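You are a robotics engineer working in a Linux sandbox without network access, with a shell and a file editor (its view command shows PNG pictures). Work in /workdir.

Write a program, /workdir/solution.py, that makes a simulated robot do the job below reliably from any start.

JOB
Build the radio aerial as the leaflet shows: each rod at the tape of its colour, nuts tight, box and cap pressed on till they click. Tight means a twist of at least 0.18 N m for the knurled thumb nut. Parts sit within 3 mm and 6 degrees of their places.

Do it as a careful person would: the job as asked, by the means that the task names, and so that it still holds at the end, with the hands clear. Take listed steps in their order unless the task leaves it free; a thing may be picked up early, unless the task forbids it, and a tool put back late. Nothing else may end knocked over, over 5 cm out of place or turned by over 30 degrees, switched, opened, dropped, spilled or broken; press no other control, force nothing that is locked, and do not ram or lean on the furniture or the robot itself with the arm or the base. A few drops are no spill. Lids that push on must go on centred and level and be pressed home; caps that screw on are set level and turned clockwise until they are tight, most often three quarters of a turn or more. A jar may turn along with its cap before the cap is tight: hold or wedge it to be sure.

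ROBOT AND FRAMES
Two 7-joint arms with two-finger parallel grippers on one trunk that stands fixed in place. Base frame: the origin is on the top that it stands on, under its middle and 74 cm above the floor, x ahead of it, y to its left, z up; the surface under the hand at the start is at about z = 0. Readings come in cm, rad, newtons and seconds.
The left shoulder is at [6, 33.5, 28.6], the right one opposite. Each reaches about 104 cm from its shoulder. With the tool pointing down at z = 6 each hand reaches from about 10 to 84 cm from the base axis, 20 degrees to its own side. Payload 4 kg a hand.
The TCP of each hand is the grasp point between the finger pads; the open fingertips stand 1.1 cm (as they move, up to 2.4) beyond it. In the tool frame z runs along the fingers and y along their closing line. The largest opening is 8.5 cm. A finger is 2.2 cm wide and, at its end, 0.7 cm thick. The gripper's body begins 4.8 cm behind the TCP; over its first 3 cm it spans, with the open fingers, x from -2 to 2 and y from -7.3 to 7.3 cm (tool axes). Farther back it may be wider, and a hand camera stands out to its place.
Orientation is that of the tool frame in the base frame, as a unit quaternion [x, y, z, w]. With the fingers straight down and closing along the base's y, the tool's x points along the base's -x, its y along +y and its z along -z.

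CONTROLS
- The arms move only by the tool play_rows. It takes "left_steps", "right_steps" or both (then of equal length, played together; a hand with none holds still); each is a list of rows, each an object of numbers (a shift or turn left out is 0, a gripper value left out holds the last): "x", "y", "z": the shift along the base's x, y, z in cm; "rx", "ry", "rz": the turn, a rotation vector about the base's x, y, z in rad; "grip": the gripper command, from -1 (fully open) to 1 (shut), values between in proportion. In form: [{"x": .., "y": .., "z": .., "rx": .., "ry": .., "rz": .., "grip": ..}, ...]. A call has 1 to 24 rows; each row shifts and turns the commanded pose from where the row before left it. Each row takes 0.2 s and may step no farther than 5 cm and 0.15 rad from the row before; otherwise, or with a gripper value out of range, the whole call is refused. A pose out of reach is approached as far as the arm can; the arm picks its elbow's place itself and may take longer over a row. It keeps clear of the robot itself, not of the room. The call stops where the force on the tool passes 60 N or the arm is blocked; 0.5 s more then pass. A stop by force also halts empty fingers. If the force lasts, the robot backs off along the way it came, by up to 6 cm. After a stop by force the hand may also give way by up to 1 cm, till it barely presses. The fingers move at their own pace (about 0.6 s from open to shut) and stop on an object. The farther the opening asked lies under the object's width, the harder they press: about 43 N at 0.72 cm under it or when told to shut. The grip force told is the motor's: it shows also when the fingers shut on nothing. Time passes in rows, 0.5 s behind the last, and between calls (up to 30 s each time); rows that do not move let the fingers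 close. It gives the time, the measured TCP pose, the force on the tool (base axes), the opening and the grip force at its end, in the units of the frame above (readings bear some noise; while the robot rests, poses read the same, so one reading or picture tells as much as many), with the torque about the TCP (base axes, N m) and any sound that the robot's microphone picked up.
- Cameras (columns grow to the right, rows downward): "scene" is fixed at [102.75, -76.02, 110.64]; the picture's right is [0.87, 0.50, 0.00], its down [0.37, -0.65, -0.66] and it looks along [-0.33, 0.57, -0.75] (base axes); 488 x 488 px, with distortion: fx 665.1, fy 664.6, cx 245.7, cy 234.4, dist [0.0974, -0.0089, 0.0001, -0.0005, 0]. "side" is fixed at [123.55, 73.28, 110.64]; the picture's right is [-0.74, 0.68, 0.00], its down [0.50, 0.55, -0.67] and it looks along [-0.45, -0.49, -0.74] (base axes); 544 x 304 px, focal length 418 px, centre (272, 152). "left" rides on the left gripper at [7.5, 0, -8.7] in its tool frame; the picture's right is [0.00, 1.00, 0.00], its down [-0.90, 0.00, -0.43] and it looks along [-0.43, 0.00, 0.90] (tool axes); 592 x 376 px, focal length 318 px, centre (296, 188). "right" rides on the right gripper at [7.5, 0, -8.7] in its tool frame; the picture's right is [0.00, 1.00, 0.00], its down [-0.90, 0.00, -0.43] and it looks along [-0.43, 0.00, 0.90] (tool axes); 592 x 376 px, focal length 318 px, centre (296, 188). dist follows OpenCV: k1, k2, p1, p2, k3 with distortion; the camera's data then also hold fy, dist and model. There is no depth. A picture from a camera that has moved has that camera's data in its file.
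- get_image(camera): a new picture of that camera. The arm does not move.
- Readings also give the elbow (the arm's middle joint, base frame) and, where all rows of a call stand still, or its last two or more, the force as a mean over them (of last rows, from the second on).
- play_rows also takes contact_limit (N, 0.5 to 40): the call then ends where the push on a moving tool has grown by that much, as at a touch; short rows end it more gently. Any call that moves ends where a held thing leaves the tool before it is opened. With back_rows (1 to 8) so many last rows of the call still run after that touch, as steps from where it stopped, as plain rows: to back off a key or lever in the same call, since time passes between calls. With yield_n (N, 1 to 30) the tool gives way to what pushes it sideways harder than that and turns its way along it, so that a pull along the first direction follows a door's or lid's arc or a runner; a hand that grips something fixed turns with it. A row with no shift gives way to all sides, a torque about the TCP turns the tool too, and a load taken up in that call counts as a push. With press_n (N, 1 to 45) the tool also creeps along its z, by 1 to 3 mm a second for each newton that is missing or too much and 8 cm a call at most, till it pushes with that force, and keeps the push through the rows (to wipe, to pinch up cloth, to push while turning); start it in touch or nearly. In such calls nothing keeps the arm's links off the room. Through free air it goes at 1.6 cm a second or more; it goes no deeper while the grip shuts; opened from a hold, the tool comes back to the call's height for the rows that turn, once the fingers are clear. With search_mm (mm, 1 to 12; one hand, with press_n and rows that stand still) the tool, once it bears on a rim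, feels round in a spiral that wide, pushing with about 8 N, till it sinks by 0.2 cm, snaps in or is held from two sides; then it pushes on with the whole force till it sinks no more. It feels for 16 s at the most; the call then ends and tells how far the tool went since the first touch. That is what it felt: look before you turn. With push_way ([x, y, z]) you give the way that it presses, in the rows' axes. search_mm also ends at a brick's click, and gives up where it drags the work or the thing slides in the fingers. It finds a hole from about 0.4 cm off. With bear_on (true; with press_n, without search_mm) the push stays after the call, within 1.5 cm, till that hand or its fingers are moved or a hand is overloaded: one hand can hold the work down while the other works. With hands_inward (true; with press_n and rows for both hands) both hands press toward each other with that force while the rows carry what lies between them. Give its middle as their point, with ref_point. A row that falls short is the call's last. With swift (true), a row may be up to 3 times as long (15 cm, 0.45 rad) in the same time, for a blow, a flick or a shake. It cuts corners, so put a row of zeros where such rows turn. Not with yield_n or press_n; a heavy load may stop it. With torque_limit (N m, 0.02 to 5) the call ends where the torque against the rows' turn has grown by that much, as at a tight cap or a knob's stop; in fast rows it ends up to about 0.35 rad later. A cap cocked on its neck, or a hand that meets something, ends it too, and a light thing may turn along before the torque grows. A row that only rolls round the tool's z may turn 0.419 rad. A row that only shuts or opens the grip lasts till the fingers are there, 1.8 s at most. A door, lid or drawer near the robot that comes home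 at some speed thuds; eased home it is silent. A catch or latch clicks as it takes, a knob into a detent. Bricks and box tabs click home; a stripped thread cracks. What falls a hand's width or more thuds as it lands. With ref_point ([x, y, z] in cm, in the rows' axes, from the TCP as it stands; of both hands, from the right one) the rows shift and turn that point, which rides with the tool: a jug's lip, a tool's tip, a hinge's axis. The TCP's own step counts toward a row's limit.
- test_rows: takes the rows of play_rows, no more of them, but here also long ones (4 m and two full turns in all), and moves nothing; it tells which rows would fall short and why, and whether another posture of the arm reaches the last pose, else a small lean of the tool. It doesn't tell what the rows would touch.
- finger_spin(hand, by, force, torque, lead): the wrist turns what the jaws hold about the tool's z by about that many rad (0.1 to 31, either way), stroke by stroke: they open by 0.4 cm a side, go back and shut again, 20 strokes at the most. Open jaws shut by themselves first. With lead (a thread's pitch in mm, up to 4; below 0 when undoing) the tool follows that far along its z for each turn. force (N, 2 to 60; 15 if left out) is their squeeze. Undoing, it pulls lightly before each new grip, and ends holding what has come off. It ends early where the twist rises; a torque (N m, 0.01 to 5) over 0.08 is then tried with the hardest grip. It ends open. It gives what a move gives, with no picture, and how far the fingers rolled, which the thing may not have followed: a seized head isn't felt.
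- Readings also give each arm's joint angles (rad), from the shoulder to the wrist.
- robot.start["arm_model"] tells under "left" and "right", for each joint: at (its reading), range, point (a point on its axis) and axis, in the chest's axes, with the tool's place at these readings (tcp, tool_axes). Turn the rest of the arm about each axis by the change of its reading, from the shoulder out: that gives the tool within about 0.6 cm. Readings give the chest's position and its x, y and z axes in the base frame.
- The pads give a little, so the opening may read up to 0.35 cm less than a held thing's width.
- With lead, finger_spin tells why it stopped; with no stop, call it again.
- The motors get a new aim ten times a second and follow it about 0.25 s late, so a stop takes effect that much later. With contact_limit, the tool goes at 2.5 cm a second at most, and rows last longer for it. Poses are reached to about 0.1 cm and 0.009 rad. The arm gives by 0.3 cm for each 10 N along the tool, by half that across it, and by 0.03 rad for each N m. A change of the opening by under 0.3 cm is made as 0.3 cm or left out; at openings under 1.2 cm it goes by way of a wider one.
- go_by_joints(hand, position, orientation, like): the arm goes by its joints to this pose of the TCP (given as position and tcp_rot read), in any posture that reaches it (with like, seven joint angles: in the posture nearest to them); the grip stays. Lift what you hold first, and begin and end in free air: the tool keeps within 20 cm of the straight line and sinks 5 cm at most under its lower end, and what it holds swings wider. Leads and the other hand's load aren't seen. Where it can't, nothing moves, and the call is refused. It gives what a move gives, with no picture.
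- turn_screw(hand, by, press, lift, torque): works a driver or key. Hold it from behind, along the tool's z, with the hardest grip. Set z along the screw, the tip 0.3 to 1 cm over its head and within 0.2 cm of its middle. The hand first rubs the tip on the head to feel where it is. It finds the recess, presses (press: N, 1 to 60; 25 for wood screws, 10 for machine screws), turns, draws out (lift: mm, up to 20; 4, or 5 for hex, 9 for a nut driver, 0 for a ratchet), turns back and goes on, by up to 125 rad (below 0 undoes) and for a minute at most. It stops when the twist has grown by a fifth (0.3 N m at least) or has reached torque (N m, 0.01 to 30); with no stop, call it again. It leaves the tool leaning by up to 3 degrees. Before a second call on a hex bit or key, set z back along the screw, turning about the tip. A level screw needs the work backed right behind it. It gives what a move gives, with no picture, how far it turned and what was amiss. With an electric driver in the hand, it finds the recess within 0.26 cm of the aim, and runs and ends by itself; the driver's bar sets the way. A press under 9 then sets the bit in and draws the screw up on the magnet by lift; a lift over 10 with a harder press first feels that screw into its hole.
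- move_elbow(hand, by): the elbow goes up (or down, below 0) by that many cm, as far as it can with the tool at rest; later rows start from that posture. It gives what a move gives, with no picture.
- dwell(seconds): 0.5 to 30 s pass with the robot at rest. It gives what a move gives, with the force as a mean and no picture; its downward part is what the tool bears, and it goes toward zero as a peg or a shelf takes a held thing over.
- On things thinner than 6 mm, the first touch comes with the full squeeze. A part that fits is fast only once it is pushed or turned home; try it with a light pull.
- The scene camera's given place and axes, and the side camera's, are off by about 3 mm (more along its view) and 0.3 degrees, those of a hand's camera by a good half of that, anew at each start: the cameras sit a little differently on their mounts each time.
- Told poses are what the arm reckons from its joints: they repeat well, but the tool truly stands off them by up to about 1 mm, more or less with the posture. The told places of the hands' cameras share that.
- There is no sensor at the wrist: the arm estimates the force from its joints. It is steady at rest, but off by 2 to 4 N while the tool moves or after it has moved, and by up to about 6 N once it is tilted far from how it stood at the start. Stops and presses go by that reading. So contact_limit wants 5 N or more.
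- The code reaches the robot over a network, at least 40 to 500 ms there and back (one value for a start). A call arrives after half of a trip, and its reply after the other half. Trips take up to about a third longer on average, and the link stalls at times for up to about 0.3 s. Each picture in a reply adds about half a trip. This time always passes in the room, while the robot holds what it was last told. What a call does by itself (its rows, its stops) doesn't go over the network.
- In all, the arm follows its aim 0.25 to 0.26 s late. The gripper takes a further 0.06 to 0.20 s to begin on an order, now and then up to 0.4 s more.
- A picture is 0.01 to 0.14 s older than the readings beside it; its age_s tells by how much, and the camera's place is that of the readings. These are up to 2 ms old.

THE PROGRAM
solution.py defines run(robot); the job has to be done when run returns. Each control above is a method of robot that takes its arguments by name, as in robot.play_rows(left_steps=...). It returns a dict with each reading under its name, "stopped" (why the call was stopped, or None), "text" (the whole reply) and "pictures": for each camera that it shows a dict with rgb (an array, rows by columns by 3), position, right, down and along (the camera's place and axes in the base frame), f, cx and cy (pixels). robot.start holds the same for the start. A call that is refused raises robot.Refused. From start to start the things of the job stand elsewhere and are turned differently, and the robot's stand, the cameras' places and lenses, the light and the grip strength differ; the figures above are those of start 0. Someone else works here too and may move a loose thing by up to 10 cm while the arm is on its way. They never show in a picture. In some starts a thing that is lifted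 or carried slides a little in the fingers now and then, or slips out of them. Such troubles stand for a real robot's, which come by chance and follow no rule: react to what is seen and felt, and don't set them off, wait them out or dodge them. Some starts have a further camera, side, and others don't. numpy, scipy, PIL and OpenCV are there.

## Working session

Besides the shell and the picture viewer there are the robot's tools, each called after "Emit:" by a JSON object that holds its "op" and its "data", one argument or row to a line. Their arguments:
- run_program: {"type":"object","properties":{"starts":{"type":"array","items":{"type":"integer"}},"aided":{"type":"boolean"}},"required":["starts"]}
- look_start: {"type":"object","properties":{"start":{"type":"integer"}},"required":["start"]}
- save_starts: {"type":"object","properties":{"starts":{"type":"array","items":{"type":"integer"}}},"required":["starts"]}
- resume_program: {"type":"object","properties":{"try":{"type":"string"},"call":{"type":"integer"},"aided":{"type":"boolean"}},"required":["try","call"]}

Start 0 reads:
time: 0.0
left_position: [43.82, 13.98, 32.15]
left_tcp_rot: [0.001, 1.0, 0.0, 0.0]
left_contact_force: [0.0, 0.0, 0.0]
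left_torque: [0.0, 0.0, 0.0]
left_gripper_width: 8.52
left_gripper_force: 0.2
left_joint angles: [-0.054, 0.363, -0.747, 1.468, 0.246, 1.407, 2.442]
left_elbow: [20.51, 34.52, 68.09]
right_position: [41.93, -18.92, 31.93]
right_tcp_rot: [0.001, 1.0, 0.0, 0.0]
right_contact_force: [0.0, 0.0, 0.0]
right_torque: [0.0, 0.0, 0.0]
right_gripper_width: 8.52
right_gripper_force: 0.1
right_joint angles: [-0.269, 0.284, -0.84, 1.587, 0.215, 1.367, 2.546]
right_elbow: [16.7, -36.7, 69.1]
chest position: [-0.01, 0.01, 28.58]
chest axes: [[1.0, -0.0004, 0.0], [0.0004, 1.0, 0.0], [0.0, 0.0, 1.0]]
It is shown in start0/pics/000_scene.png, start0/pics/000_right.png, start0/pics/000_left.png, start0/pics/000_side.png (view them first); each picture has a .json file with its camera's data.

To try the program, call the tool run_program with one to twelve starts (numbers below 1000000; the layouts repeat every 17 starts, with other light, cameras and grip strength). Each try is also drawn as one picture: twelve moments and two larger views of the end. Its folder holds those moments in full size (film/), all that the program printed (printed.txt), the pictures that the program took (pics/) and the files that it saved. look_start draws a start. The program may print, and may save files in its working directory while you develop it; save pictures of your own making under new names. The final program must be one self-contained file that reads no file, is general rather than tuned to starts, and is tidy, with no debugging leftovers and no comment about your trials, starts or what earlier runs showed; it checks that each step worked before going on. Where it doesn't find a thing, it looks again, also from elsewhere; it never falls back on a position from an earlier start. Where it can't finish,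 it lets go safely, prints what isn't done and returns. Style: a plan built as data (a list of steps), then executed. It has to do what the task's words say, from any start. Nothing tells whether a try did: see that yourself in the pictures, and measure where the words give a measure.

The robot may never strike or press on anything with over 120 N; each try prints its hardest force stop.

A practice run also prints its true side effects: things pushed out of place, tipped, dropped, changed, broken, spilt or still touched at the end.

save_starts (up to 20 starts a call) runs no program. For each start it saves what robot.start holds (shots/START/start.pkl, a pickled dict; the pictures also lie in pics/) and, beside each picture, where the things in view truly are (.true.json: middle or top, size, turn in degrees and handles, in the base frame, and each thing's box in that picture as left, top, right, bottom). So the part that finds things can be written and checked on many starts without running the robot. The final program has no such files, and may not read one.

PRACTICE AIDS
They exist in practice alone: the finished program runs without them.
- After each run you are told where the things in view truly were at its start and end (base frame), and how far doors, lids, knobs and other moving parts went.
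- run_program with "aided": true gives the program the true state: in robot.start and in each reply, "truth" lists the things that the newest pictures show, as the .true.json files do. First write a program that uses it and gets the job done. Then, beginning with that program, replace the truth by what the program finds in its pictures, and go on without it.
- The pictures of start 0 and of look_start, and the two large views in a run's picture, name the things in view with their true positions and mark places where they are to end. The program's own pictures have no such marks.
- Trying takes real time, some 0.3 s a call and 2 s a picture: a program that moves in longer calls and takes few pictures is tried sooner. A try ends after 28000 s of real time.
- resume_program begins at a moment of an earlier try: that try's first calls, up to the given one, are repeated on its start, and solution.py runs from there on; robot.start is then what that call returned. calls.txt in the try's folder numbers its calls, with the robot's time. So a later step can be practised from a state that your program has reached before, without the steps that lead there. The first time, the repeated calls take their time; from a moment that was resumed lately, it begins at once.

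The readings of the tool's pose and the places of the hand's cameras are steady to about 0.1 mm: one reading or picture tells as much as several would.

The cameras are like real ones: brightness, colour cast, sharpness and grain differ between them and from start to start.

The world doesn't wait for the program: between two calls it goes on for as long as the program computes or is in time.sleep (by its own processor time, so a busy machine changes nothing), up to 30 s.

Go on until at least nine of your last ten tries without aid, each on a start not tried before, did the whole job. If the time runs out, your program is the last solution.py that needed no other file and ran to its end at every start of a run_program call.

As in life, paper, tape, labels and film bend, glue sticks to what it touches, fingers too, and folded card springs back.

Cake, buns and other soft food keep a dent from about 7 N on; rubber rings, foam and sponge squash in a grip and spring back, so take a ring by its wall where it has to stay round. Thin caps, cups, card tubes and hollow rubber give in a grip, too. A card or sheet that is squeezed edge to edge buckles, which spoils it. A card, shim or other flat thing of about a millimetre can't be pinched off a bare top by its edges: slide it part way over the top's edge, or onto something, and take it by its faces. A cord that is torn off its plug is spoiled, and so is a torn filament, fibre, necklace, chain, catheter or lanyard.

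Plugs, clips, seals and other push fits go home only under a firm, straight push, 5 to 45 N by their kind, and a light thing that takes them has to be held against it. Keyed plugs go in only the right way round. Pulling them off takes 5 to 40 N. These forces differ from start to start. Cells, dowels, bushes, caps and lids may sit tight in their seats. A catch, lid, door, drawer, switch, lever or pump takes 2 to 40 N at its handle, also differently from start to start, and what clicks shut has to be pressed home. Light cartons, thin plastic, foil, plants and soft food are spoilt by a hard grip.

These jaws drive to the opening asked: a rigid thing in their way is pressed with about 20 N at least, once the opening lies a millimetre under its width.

```bash
cd /workdir; ls -laR . | head -100; cat start0/pics/*.json
```

```text
.:
total 16
drwxr-xr-x  4 agent agent 4096 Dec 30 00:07 .
drwxr-xr-x 22 root  root  4096 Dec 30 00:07 ..
drwxr-xr-x  2 agent agent 4096 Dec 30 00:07 pics
drwxr-xr-x  3 agent agent 4096 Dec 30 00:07 start0

./pics:
total 8
drwxr-xr-x 2 agent agent 4096 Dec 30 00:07 .
drwxr-xr-x 4 agent agent 4096 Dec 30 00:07 ..

./start0:
total 12
drwxr-xr-x 3 agent agent 4096 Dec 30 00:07 .
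drwxr-xr-x 4 agent agent 4096 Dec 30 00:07 ..
drwxr-xr-x 2 agent agent 4096 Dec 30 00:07 pics

./start0/pics:
total 1424
drwxr-xr-x 2 agent agent   4096 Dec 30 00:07 .
drwxr-xr-x 3 agent agent   4096 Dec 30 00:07 ..
-rw-r--r-- 1 agent agent    192 Jan  1  1970 000_left.json
-rw-r--r-- 1 agent agent 363868 Jan  1  1970 000_left.png
-rw-r--r-- 1 agent agent    193 Jan  1  1970 000_right.json
-rw-r--r-- 1 agent agent 306605 Jan  1  1970 000_right.png
-rw-r--r-- 1 agent agent    276 Jan  1  1970 000_scene.json
-rw-r--r-- 1 agent agent 392427 Jan  1  1970 000_scene.png
-rw-r--r-- 1 agent agent    197 Jan  1  1970 000_side.json
-rw-r--r-- 1 agent agent 364647 Jan  1  1970 000_side.png
{"position": [36.29, 13.91, 40.89], "right": [0.0022, 1.0, 0.0001], "down": [0.9023, -0.002, 0.4311], "along": [0.4311, -0.0008, -0.9023], "f": 317.9, "cx": 296.0, "cy": 188.0, "age_s": 0.047}{"position": [34.49, -18.84, 40.59], "right": [0.0022, 1.0, 0.0012], "down": [0.9021, -0.0026, 0.4316], "along": [0.4316, 0.0002, -0.9021], "f": 317.9, "cx": 296.0, "cy": 188.0, "age_s": 0.023}{"position": [102.75, -76.02, 110.64], "right": [0.8687, 0.4954, 0.0], "down": [0.3714, -0.6513, -0.6617], "along": [-0.3278, 0.5748, -0.7498], "f": 665.1, "cx": 245.7, "cy": 234.4, "fy": 664.6, "dist": [0.0974, -0.0089, 0.0001, -0.0005, 0], "model": "radial", "age_s": 0.048}{"position": [123.55, 73.28, 110.64], "right": [-0.7351, 0.6779, 0.0], "down": [0.5046, 0.5472, -0.6678], "along": [-0.4527, -0.4909, -0.7443], "f": 417.6, "cx": 272.0, "cy": 152.0, "age_s": 0.038}
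```

View /workdir/start0/pics/000_scene.png

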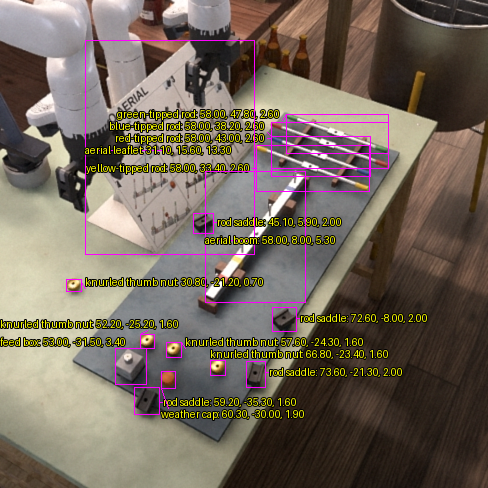

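View /workdir/start0/pics/000_right.png

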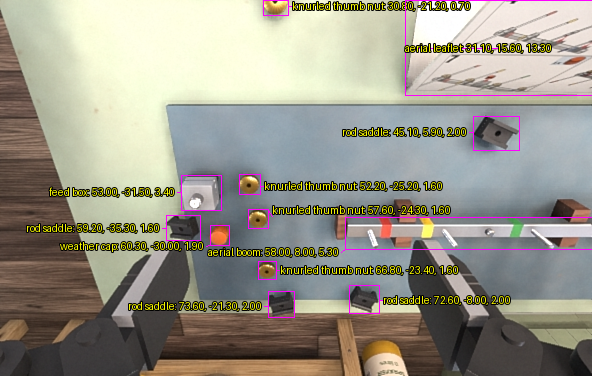

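View /workdir/start0/pics/000_left.png

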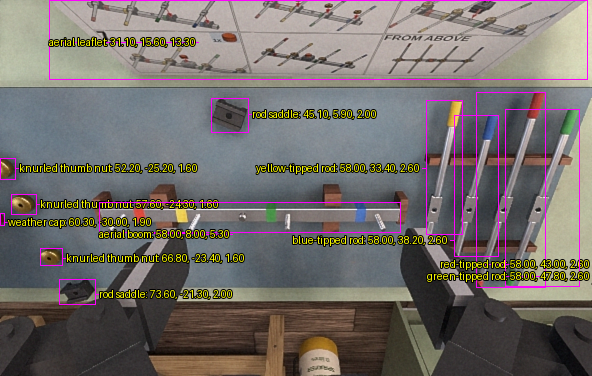

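View /workdir/start0/pics/000_side.png

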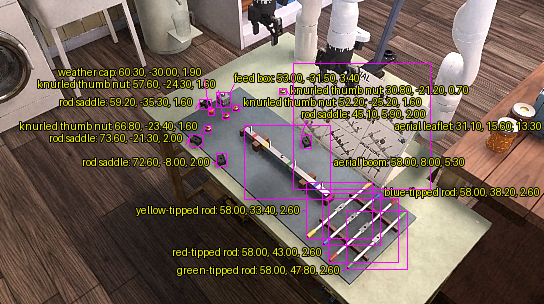

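Emit:
{"op": "save_starts", "data": {
  "starts": [0,1,2,3,4,5,6,7,8,9,10,11,12,13,14,15,16]
}}

```text
shots/0: start.pkl, pics/000_scene.true.json, pics/000_right.true.json, pics/000_left.true.json, pics/000_side.true.json
shots/1: start.pkl, pics/000_scene.true.json, pics/000_right.true.json, pics/000_left.true.json, pics/000_side.true.json
shots/2: start.pkl, pics/000_scene.true.json, pics/000_right.true.json, pics/000_left.true.json, pics/000_side.true.json
shots/3: start.pkl, pics/000_scene.true.json, pics/000_right.true.json, pics/000_left.true.json, pics/000_side.true.json
shots/4: start.pkl, pics/000_scene.true.json, pics/000_right.true.json, pics/000_left.true.json, pics/000_side.true.json
shots/5: start.pkl, pics/000_scene.true.json, pics/000_right.true.json, pics/000_left.true.json, pics/000_side.true.json
shots/6: start.pkl, pics/000_scene.true.json, pics/000_right.true.json, pics/000_left.true.json, pics/000_side.true.json
shots/7: start.pkl, pics/000_scene.true.json, pics/000_right.true.json, pics/000_left.true.json, pics/000_side.true.json
shots/8: start.pkl, pics/000_scene.true.json, pics/000_right.true.json, pics/000_left.true.json, pics/000_side.true.json
shots/9: start.pkl, pics/000_scene.true.json, pics/000_right.true.json, pics/000_left.true.json, pics/000_side.true.json
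shots/10: start.pkl, pics/000_scene.true.json, pics/000_right.true.json, pics/000_left.true.json, pics/000_side.true.json
shots/11: start.pkl, pics/000_scene.true.json, pics/000_right.true.json, pics/000_left.true.json, pics/000_side.true.json
shots/12: start.pkl, pics/000_scene.true.json, pics/000_right.true.json, pics/000_left.true.json, pics/000_side.true.json
shots/13: start.pkl, pics/000_scene.true.json, pics/000_right.true.json, pics/000_left.true.json, pics/000_side.true.json
shots/14: start.pkl, pics/000_scene.true.json, pics/000_right.true.json, pics/000_left.true.json, pics/000_side.true.json
shots/15: start.pkl, pics/000_scene.true.json, pics/000_right.true.json, pics/000_left.true.json, pics/000_side.true.json
shots/16: start.pkl, pics/000_scene.true.json, pics/000_right.true.json, pics/000_left.true.json, pics/000_side.true.json
```

```bash
cd /workdir; ls -R shots | head -40; nproc; free -g; python3 -c "import cv2, scipy, numpy; print(cv2.__version__, scipy.__version__, numpy.__version__)"; python3 --version; pip list 2>/dev/null
```

```text
shots:
0
1
10
11
12
13
14
15
16
2
3
4
5
6
7
8
9

shots/0:
pics
start.pkl

shots/0/pics:
000_left.json
000_left.png
000_left.true.json
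000_right.json
000_right.png
000_right.true.json
000_scene.json
000_scene.png
000_scene.true.json
000_side.json
000_side.png
000_side.true.json

shots/1:
pics
start.pkl
2
               total        used        free      shared  buff/cache   available
Mem:               3           0           3           0           0           3
Swap:              0           0           0
4.12.0 1.16.1 2.3.5
Python 3.13.15
```

```bash
cd /workdir; cat shots/0/pics/000_scene.true.json | python3 -m json.tool | tr -d '\n ' | sed 's/},{/\n/g'; echo; python3 -c "
import pickle
d=pickle.load(open('shots/0/start.pkl','rb'))
for k,v in d.items():
    if k=='pictures':
        for c,p in v.items(): print(c,{a:(b.shape if a=='rgb' else b) for a,b in p.items()})
    else: print(k,':',v)
"
```

```text
{"time_s":0.0,"things":[{"name":"rodsaddle","centre":[72.6,-8.0,2.0],"size":[2.6,3.6,2.2],"yaw":-23.0,"tilt":0,"foot_top_z":[0.9,3.1],"box":[272,307,296,331]
"name":"red-tippedrod","centre":[58.0,43.0,2.6],"size":[1.4,31.4,1.1],"yaw":90.0,"tilt":15,"foot_top_z":[1.9,3.3],"box":[271,122,388,168]
"name":"rodsaddle","centre":[59.2,-35.3,1.6],"size":[2.6,3.6,2.2],"yaw":-174.0,"tilt":17,"foot_top_z":[0.0,3.2],"box":[134,387,159,414]
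"name":"yellow-tippedrod","centre":[58.0,33.4,2.6],"size":[1.4,29.4,1.1],"yaw":90.0,"tilt":15,"foot_top_z":[1.9,3.3],"box":[256,145,369,191]
"name":"rodsaddle","centre":[73.6,-21.3,2.0],"size":[2.6,3.6,2.2],"yaw":15.0,"tilt":0,"foot_top_z":[0.9,3.1],"box":[246,361,265,387]
"name":"green-tippedrod","centre":[58.0,47.8,2.6],"size":[1.4,27.4,1.1],"yaw":90.0,"tilt":15,"foot_top_z":[1.9,3.3],"box":[286,114,388,153]
"name":"rodsaddle","centre":[45.1,5.9,2.0],"size":[2.6,3.6,2.2],"yaw":-22.0,"tilt":0,"foot_top_z":[0.9,3.1],"box":[193,213,213,233]
"name":"blue-tippedrod","centre":[58.0,38.2,2.6],"size":[1.4,26.0,1.1],"yaw":90.0,"tilt":15,"foot_top_z":[1.9,3.3],"box":[271,136,370,176]
"name":"knurledthumbnut","centre":[66.8,-23.4,1.6],"size":[2.7,2.7,1.4],"yaw":2.0,"tilt":0,"foot_top_z":[0.9,2.3],"box":[210,360,225,375]
"name":"knurledthumbnut","centre":[57.6,-24.3,1.6],"size":[2.7,2.7,1.4],"yaw":46.0,"tilt":0,"foot_top_z":[0.9,2.3],"box":[166,342,181,357]
"name":"knurledthumbnut","centre":[52.2,-25.2,1.6],"size":[2.7,2.7,1.4],"yaw":-89.0,"tilt":0,"foot_top_z":[0.9,2.3],"box":[140,334,154,348]
"name":"knurledthumbnut","centre":[30.8,-21.2,0.7],"size":[2.7,2.7,1.4],"yaw":-47.0,"tilt":0,"foot_top_z":[0.0,1.4],"box":[66,279,81,291]
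"name":"feedbox","centre":[53.0,-31.5,3.4],"size":[4.0,3.6,5.0],"yaw":90.0,"tilt":0,"foot_top_z":[0.9,5.9],"box":[115,348,146,384]
"name":"weathercap","centre":[60.3,-30.0,1.9],"size":[2.4,2.4,1.9],"yaw":-145.0,"tilt":0,"foot_top_z":[0.9,2.8],"box":[161,371,175,388]
"name":"aerialleaflet","centre":[31.1,15.6,13.3],"size":[42.0,19.3,26.5],"yaw":89.0,"tilt":0,"foot_top_z":[0.0,26.5],"box":[85,40,254,254]
"name":"aerialboom","centre":[58.0,8.0,5.3],"size":[40.0,2.0,5.6],"yaw":90.0,"tilt":0,"foot_top_z":[2.5,8.1],"box":[205,171,305,302]}]}
stopped : None
text : time: 0.0
left_position: [43.82, 13.98, 32.15]
left_tcp_rot: [0.001, 1.0, 0.0, 0.0]
left_contact_force: [0.0, 0.0, 0.0]
left_torque: [0.0, 0.0, 0.0]
left_gripper_width: 8.52
left_gripper_force: 0.2
left_joint angles: [-0.054, 0.363, -0.747, 1.468, 0.246, 1.407, 2.442]
left_elbow: [20.51, 34.52, 68.09]
right_position: [41.93, -18.92, 31.93]
right_tcp_rot: [0.001, 1.0, 0.0, 0.0]
right_contact_force: [0.0, 0.0, 0.0]
right_torque: [0.0, 0.0, 0.0]
right_gripper_width: 8.52
right_gripper_force: 0.1
right_joint angles: [-0.269, 0.284, -0.84, 1.587, 0.215, 1.367, 2.546]
right_elbow: [16.7, -36.7, 69.1]
chest position: [-0.01, 0.01, 28.58]
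chest axes: [[1.0, -0.0004, 0.0], [0.0004, 1.0, 0.0], [0.0, 0.0, 1.0]]
time : 0.0
left_position : [43.82, 13.98, 32.15]
left_tcp_rot : [0.001, 1.0, 0.0, 0.0]
left_contact_force : [0.0, 0.0, 0.0]
left_torque : [0.0, 0.0, 0.0]
left_gripper_width : 8.52
left_gripper_force : 0.2
left_joint angles : [-0.054, 0.363, -0.747, 1.468, 0.246, 1.407, 2.442]
left_elbow : [20.51, 34.52, 68.09]
right_position : [41.93, -18.92, 31.93]
right_tcp_rot : [0.001, 1.0, 0.0, 0.0]
right_contact_force : [0.0, 0.0, 0.0]
right_torque : [0.0, 0.0, 0.0]
right_gripper_width : 8.52
right_gripper_force : 0.1
right_joint angles : [-0.269, 0.284, -0.84, 1.587, 0.215, 1.367, 2.546]
right_elbow : [16.7, -36.7, 69.1]
chest position : [-0.01, 0.01, 28.58]
chest axes : [[1.0, -0.0004, 0.0], [0.0004, 1.0, 0.0], [0.0, 0.0, 1.0]]
scene {'position': array([102.75, -76.02, 110.64]), 'right': array([0.8687, 0.4954, 0.    ]), 'down': array([ 0.3714, -0.6513, -0.6617]), 'along': array([-0.3278,  0.5748, -0.7498]), 'f': 665.1, 'cx': 245.7, 'cy': 234.4, 'fy': 664.6, 'dist': array([ 0.0974, -0.0089,  0.0001, -0.0005,  0.    ]), 'model': 'radial', 'age_s': 0.048, 'rgb': (488, 488, 3)}
right {'position': array([ 34.49, -18.84,  40.59]), 'right': array([0.0022, 1.    , 0.0012]), 'down': array([ 0.9021, -0.0026,  0.4316]), 'along': array([ 4.316e-01,  2.000e-04, -9.021e-01]), 'f': 317.9, 'cx': 296.0, 'cy': 188.0, 'age_s': 0.023, 'rgb': (376, 592, 3)}
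left {'position': array([36.29, 13.91, 40.89]), 'right': array([2.2e-03, 1.0e+00, 1.0e-04]), 'down': array([ 0.9023, -0.002 ,  0.4311]), 'along': array([ 4.311e-01, -8.000e-04, -9.023e-01]), 'f': 317.9, 'cx': 296.0, 'cy': 188.0, 'age_s': 0.047, 'rgb': (376, 592, 3)}
side {'position': array([123.55,  73.28, 110.64]), 'right': array([-0.7351,  0.6779,  0.    ]), 'down': array([ 0.5046,  0.5472, -0.6678]), 'along': array([-0.4527, -0.4909, -0.7443]), 'f': 417.6, 'cx': 272.0, 'cy': 152.0, 'age_s': 0.038, 'rgb': (304, 544, 3)}
arm_model : {'left': {'at': [-0.05376, 0.36285, -0.74648, 1.4673, 0.24679, 1.40691, 2.44241], 'range': [[-3.05433, 3.05433], [-2.19911, 2.19911], [-3.05433, 3.05433], [0.03491, 2.53073], [-3.05433, 3.05433], [-2.04204, 2.04204], [-3.05433, 3.05433]], 'point': [[6.0, 33.0, -12.83], [5.97, 33.54, 0.0], [13.39, 34.57, 19.67], [20.47, 34.49, 39.49], [35.82, 20.75, 36.26], [43.8, 14.0, 34.53], [43.8, 13.98, 17.79]], 'axis': [[0.0, 0.0, -1.0], [-0.0537, 0.9986, 0.0], [0.3544, 0.0191, 0.9349], [0.5944, 0.7672, -0.241], [0.7546, -0.6357, -0.1626], [0.6443, 0.7648, 0.0], [0.0004, -0.0004, -1.0]], 'slides': [False, False, False, False, False, False, False], 'tcp': [43.8, 13.97, 3.58], 'tool_axes': [[-1.0, 0.001, -0.0004], [0.001, 1.0, -0.0004], [0.0004, -0.0004, -1.0]]}, 'right': {'at': [-0.26808, 0.28431, -0.83863, 1.58616, 0.2145, 1.36607, 2.54626], 'range': [[-3.05433, 3.05433], [-2.19911, 2.19911], [-3.05433, 3.05433], [0.03491, 2.53073], [-3.05433, 3.05433], [-2.04204, 2.04204], [-3.05433, 3.05433]], 'point': [[6.0, -33.0, -12.83], [5.86, -33.52, 0.0], [11.38, -35.7, 20.2], [16.75, -36.73, 40.52], [33.33, -24.77, 36.44], [41.92, -18.95, 34.3], [41.92, -18.92, 17.55]], 'axis': [[0.0, 0.0, 1.0], [0.2649, 0.9643, 0.0], [-0.2705, 0.0743, -0.9598], [-0.5113, 0.8337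, 0.2087], [-0.8115, -0.5483, 0.2022], [-0.5598, 0.8286, 0.0003], [-0.0008, -0.0008, 1.0]], 'slides': [False, False, False, False, False, False, False], 'tcp': [41.93, -18.91, 3.35], 'tool_axes': [[-1.0, 0.0011, -0.0008], [0.0011, 1.0, 0.0008], [0.0008, 0.0008, -1.0]]}}
```

```bash
cd /workdir; mkdir -p view; python3 -c "
import cv2
for c in ['scene','left','right','side']:
    im=cv2.imread(f'shots/0/pics/000_{c}.png')
    cv2.imwrite(f'view/s0_{c}.png',cv2.resize(im,None,fx=2.5,fy=2.5,interpolation=cv2.INTER_CUBIC))
"
```

```text
(no output)
```

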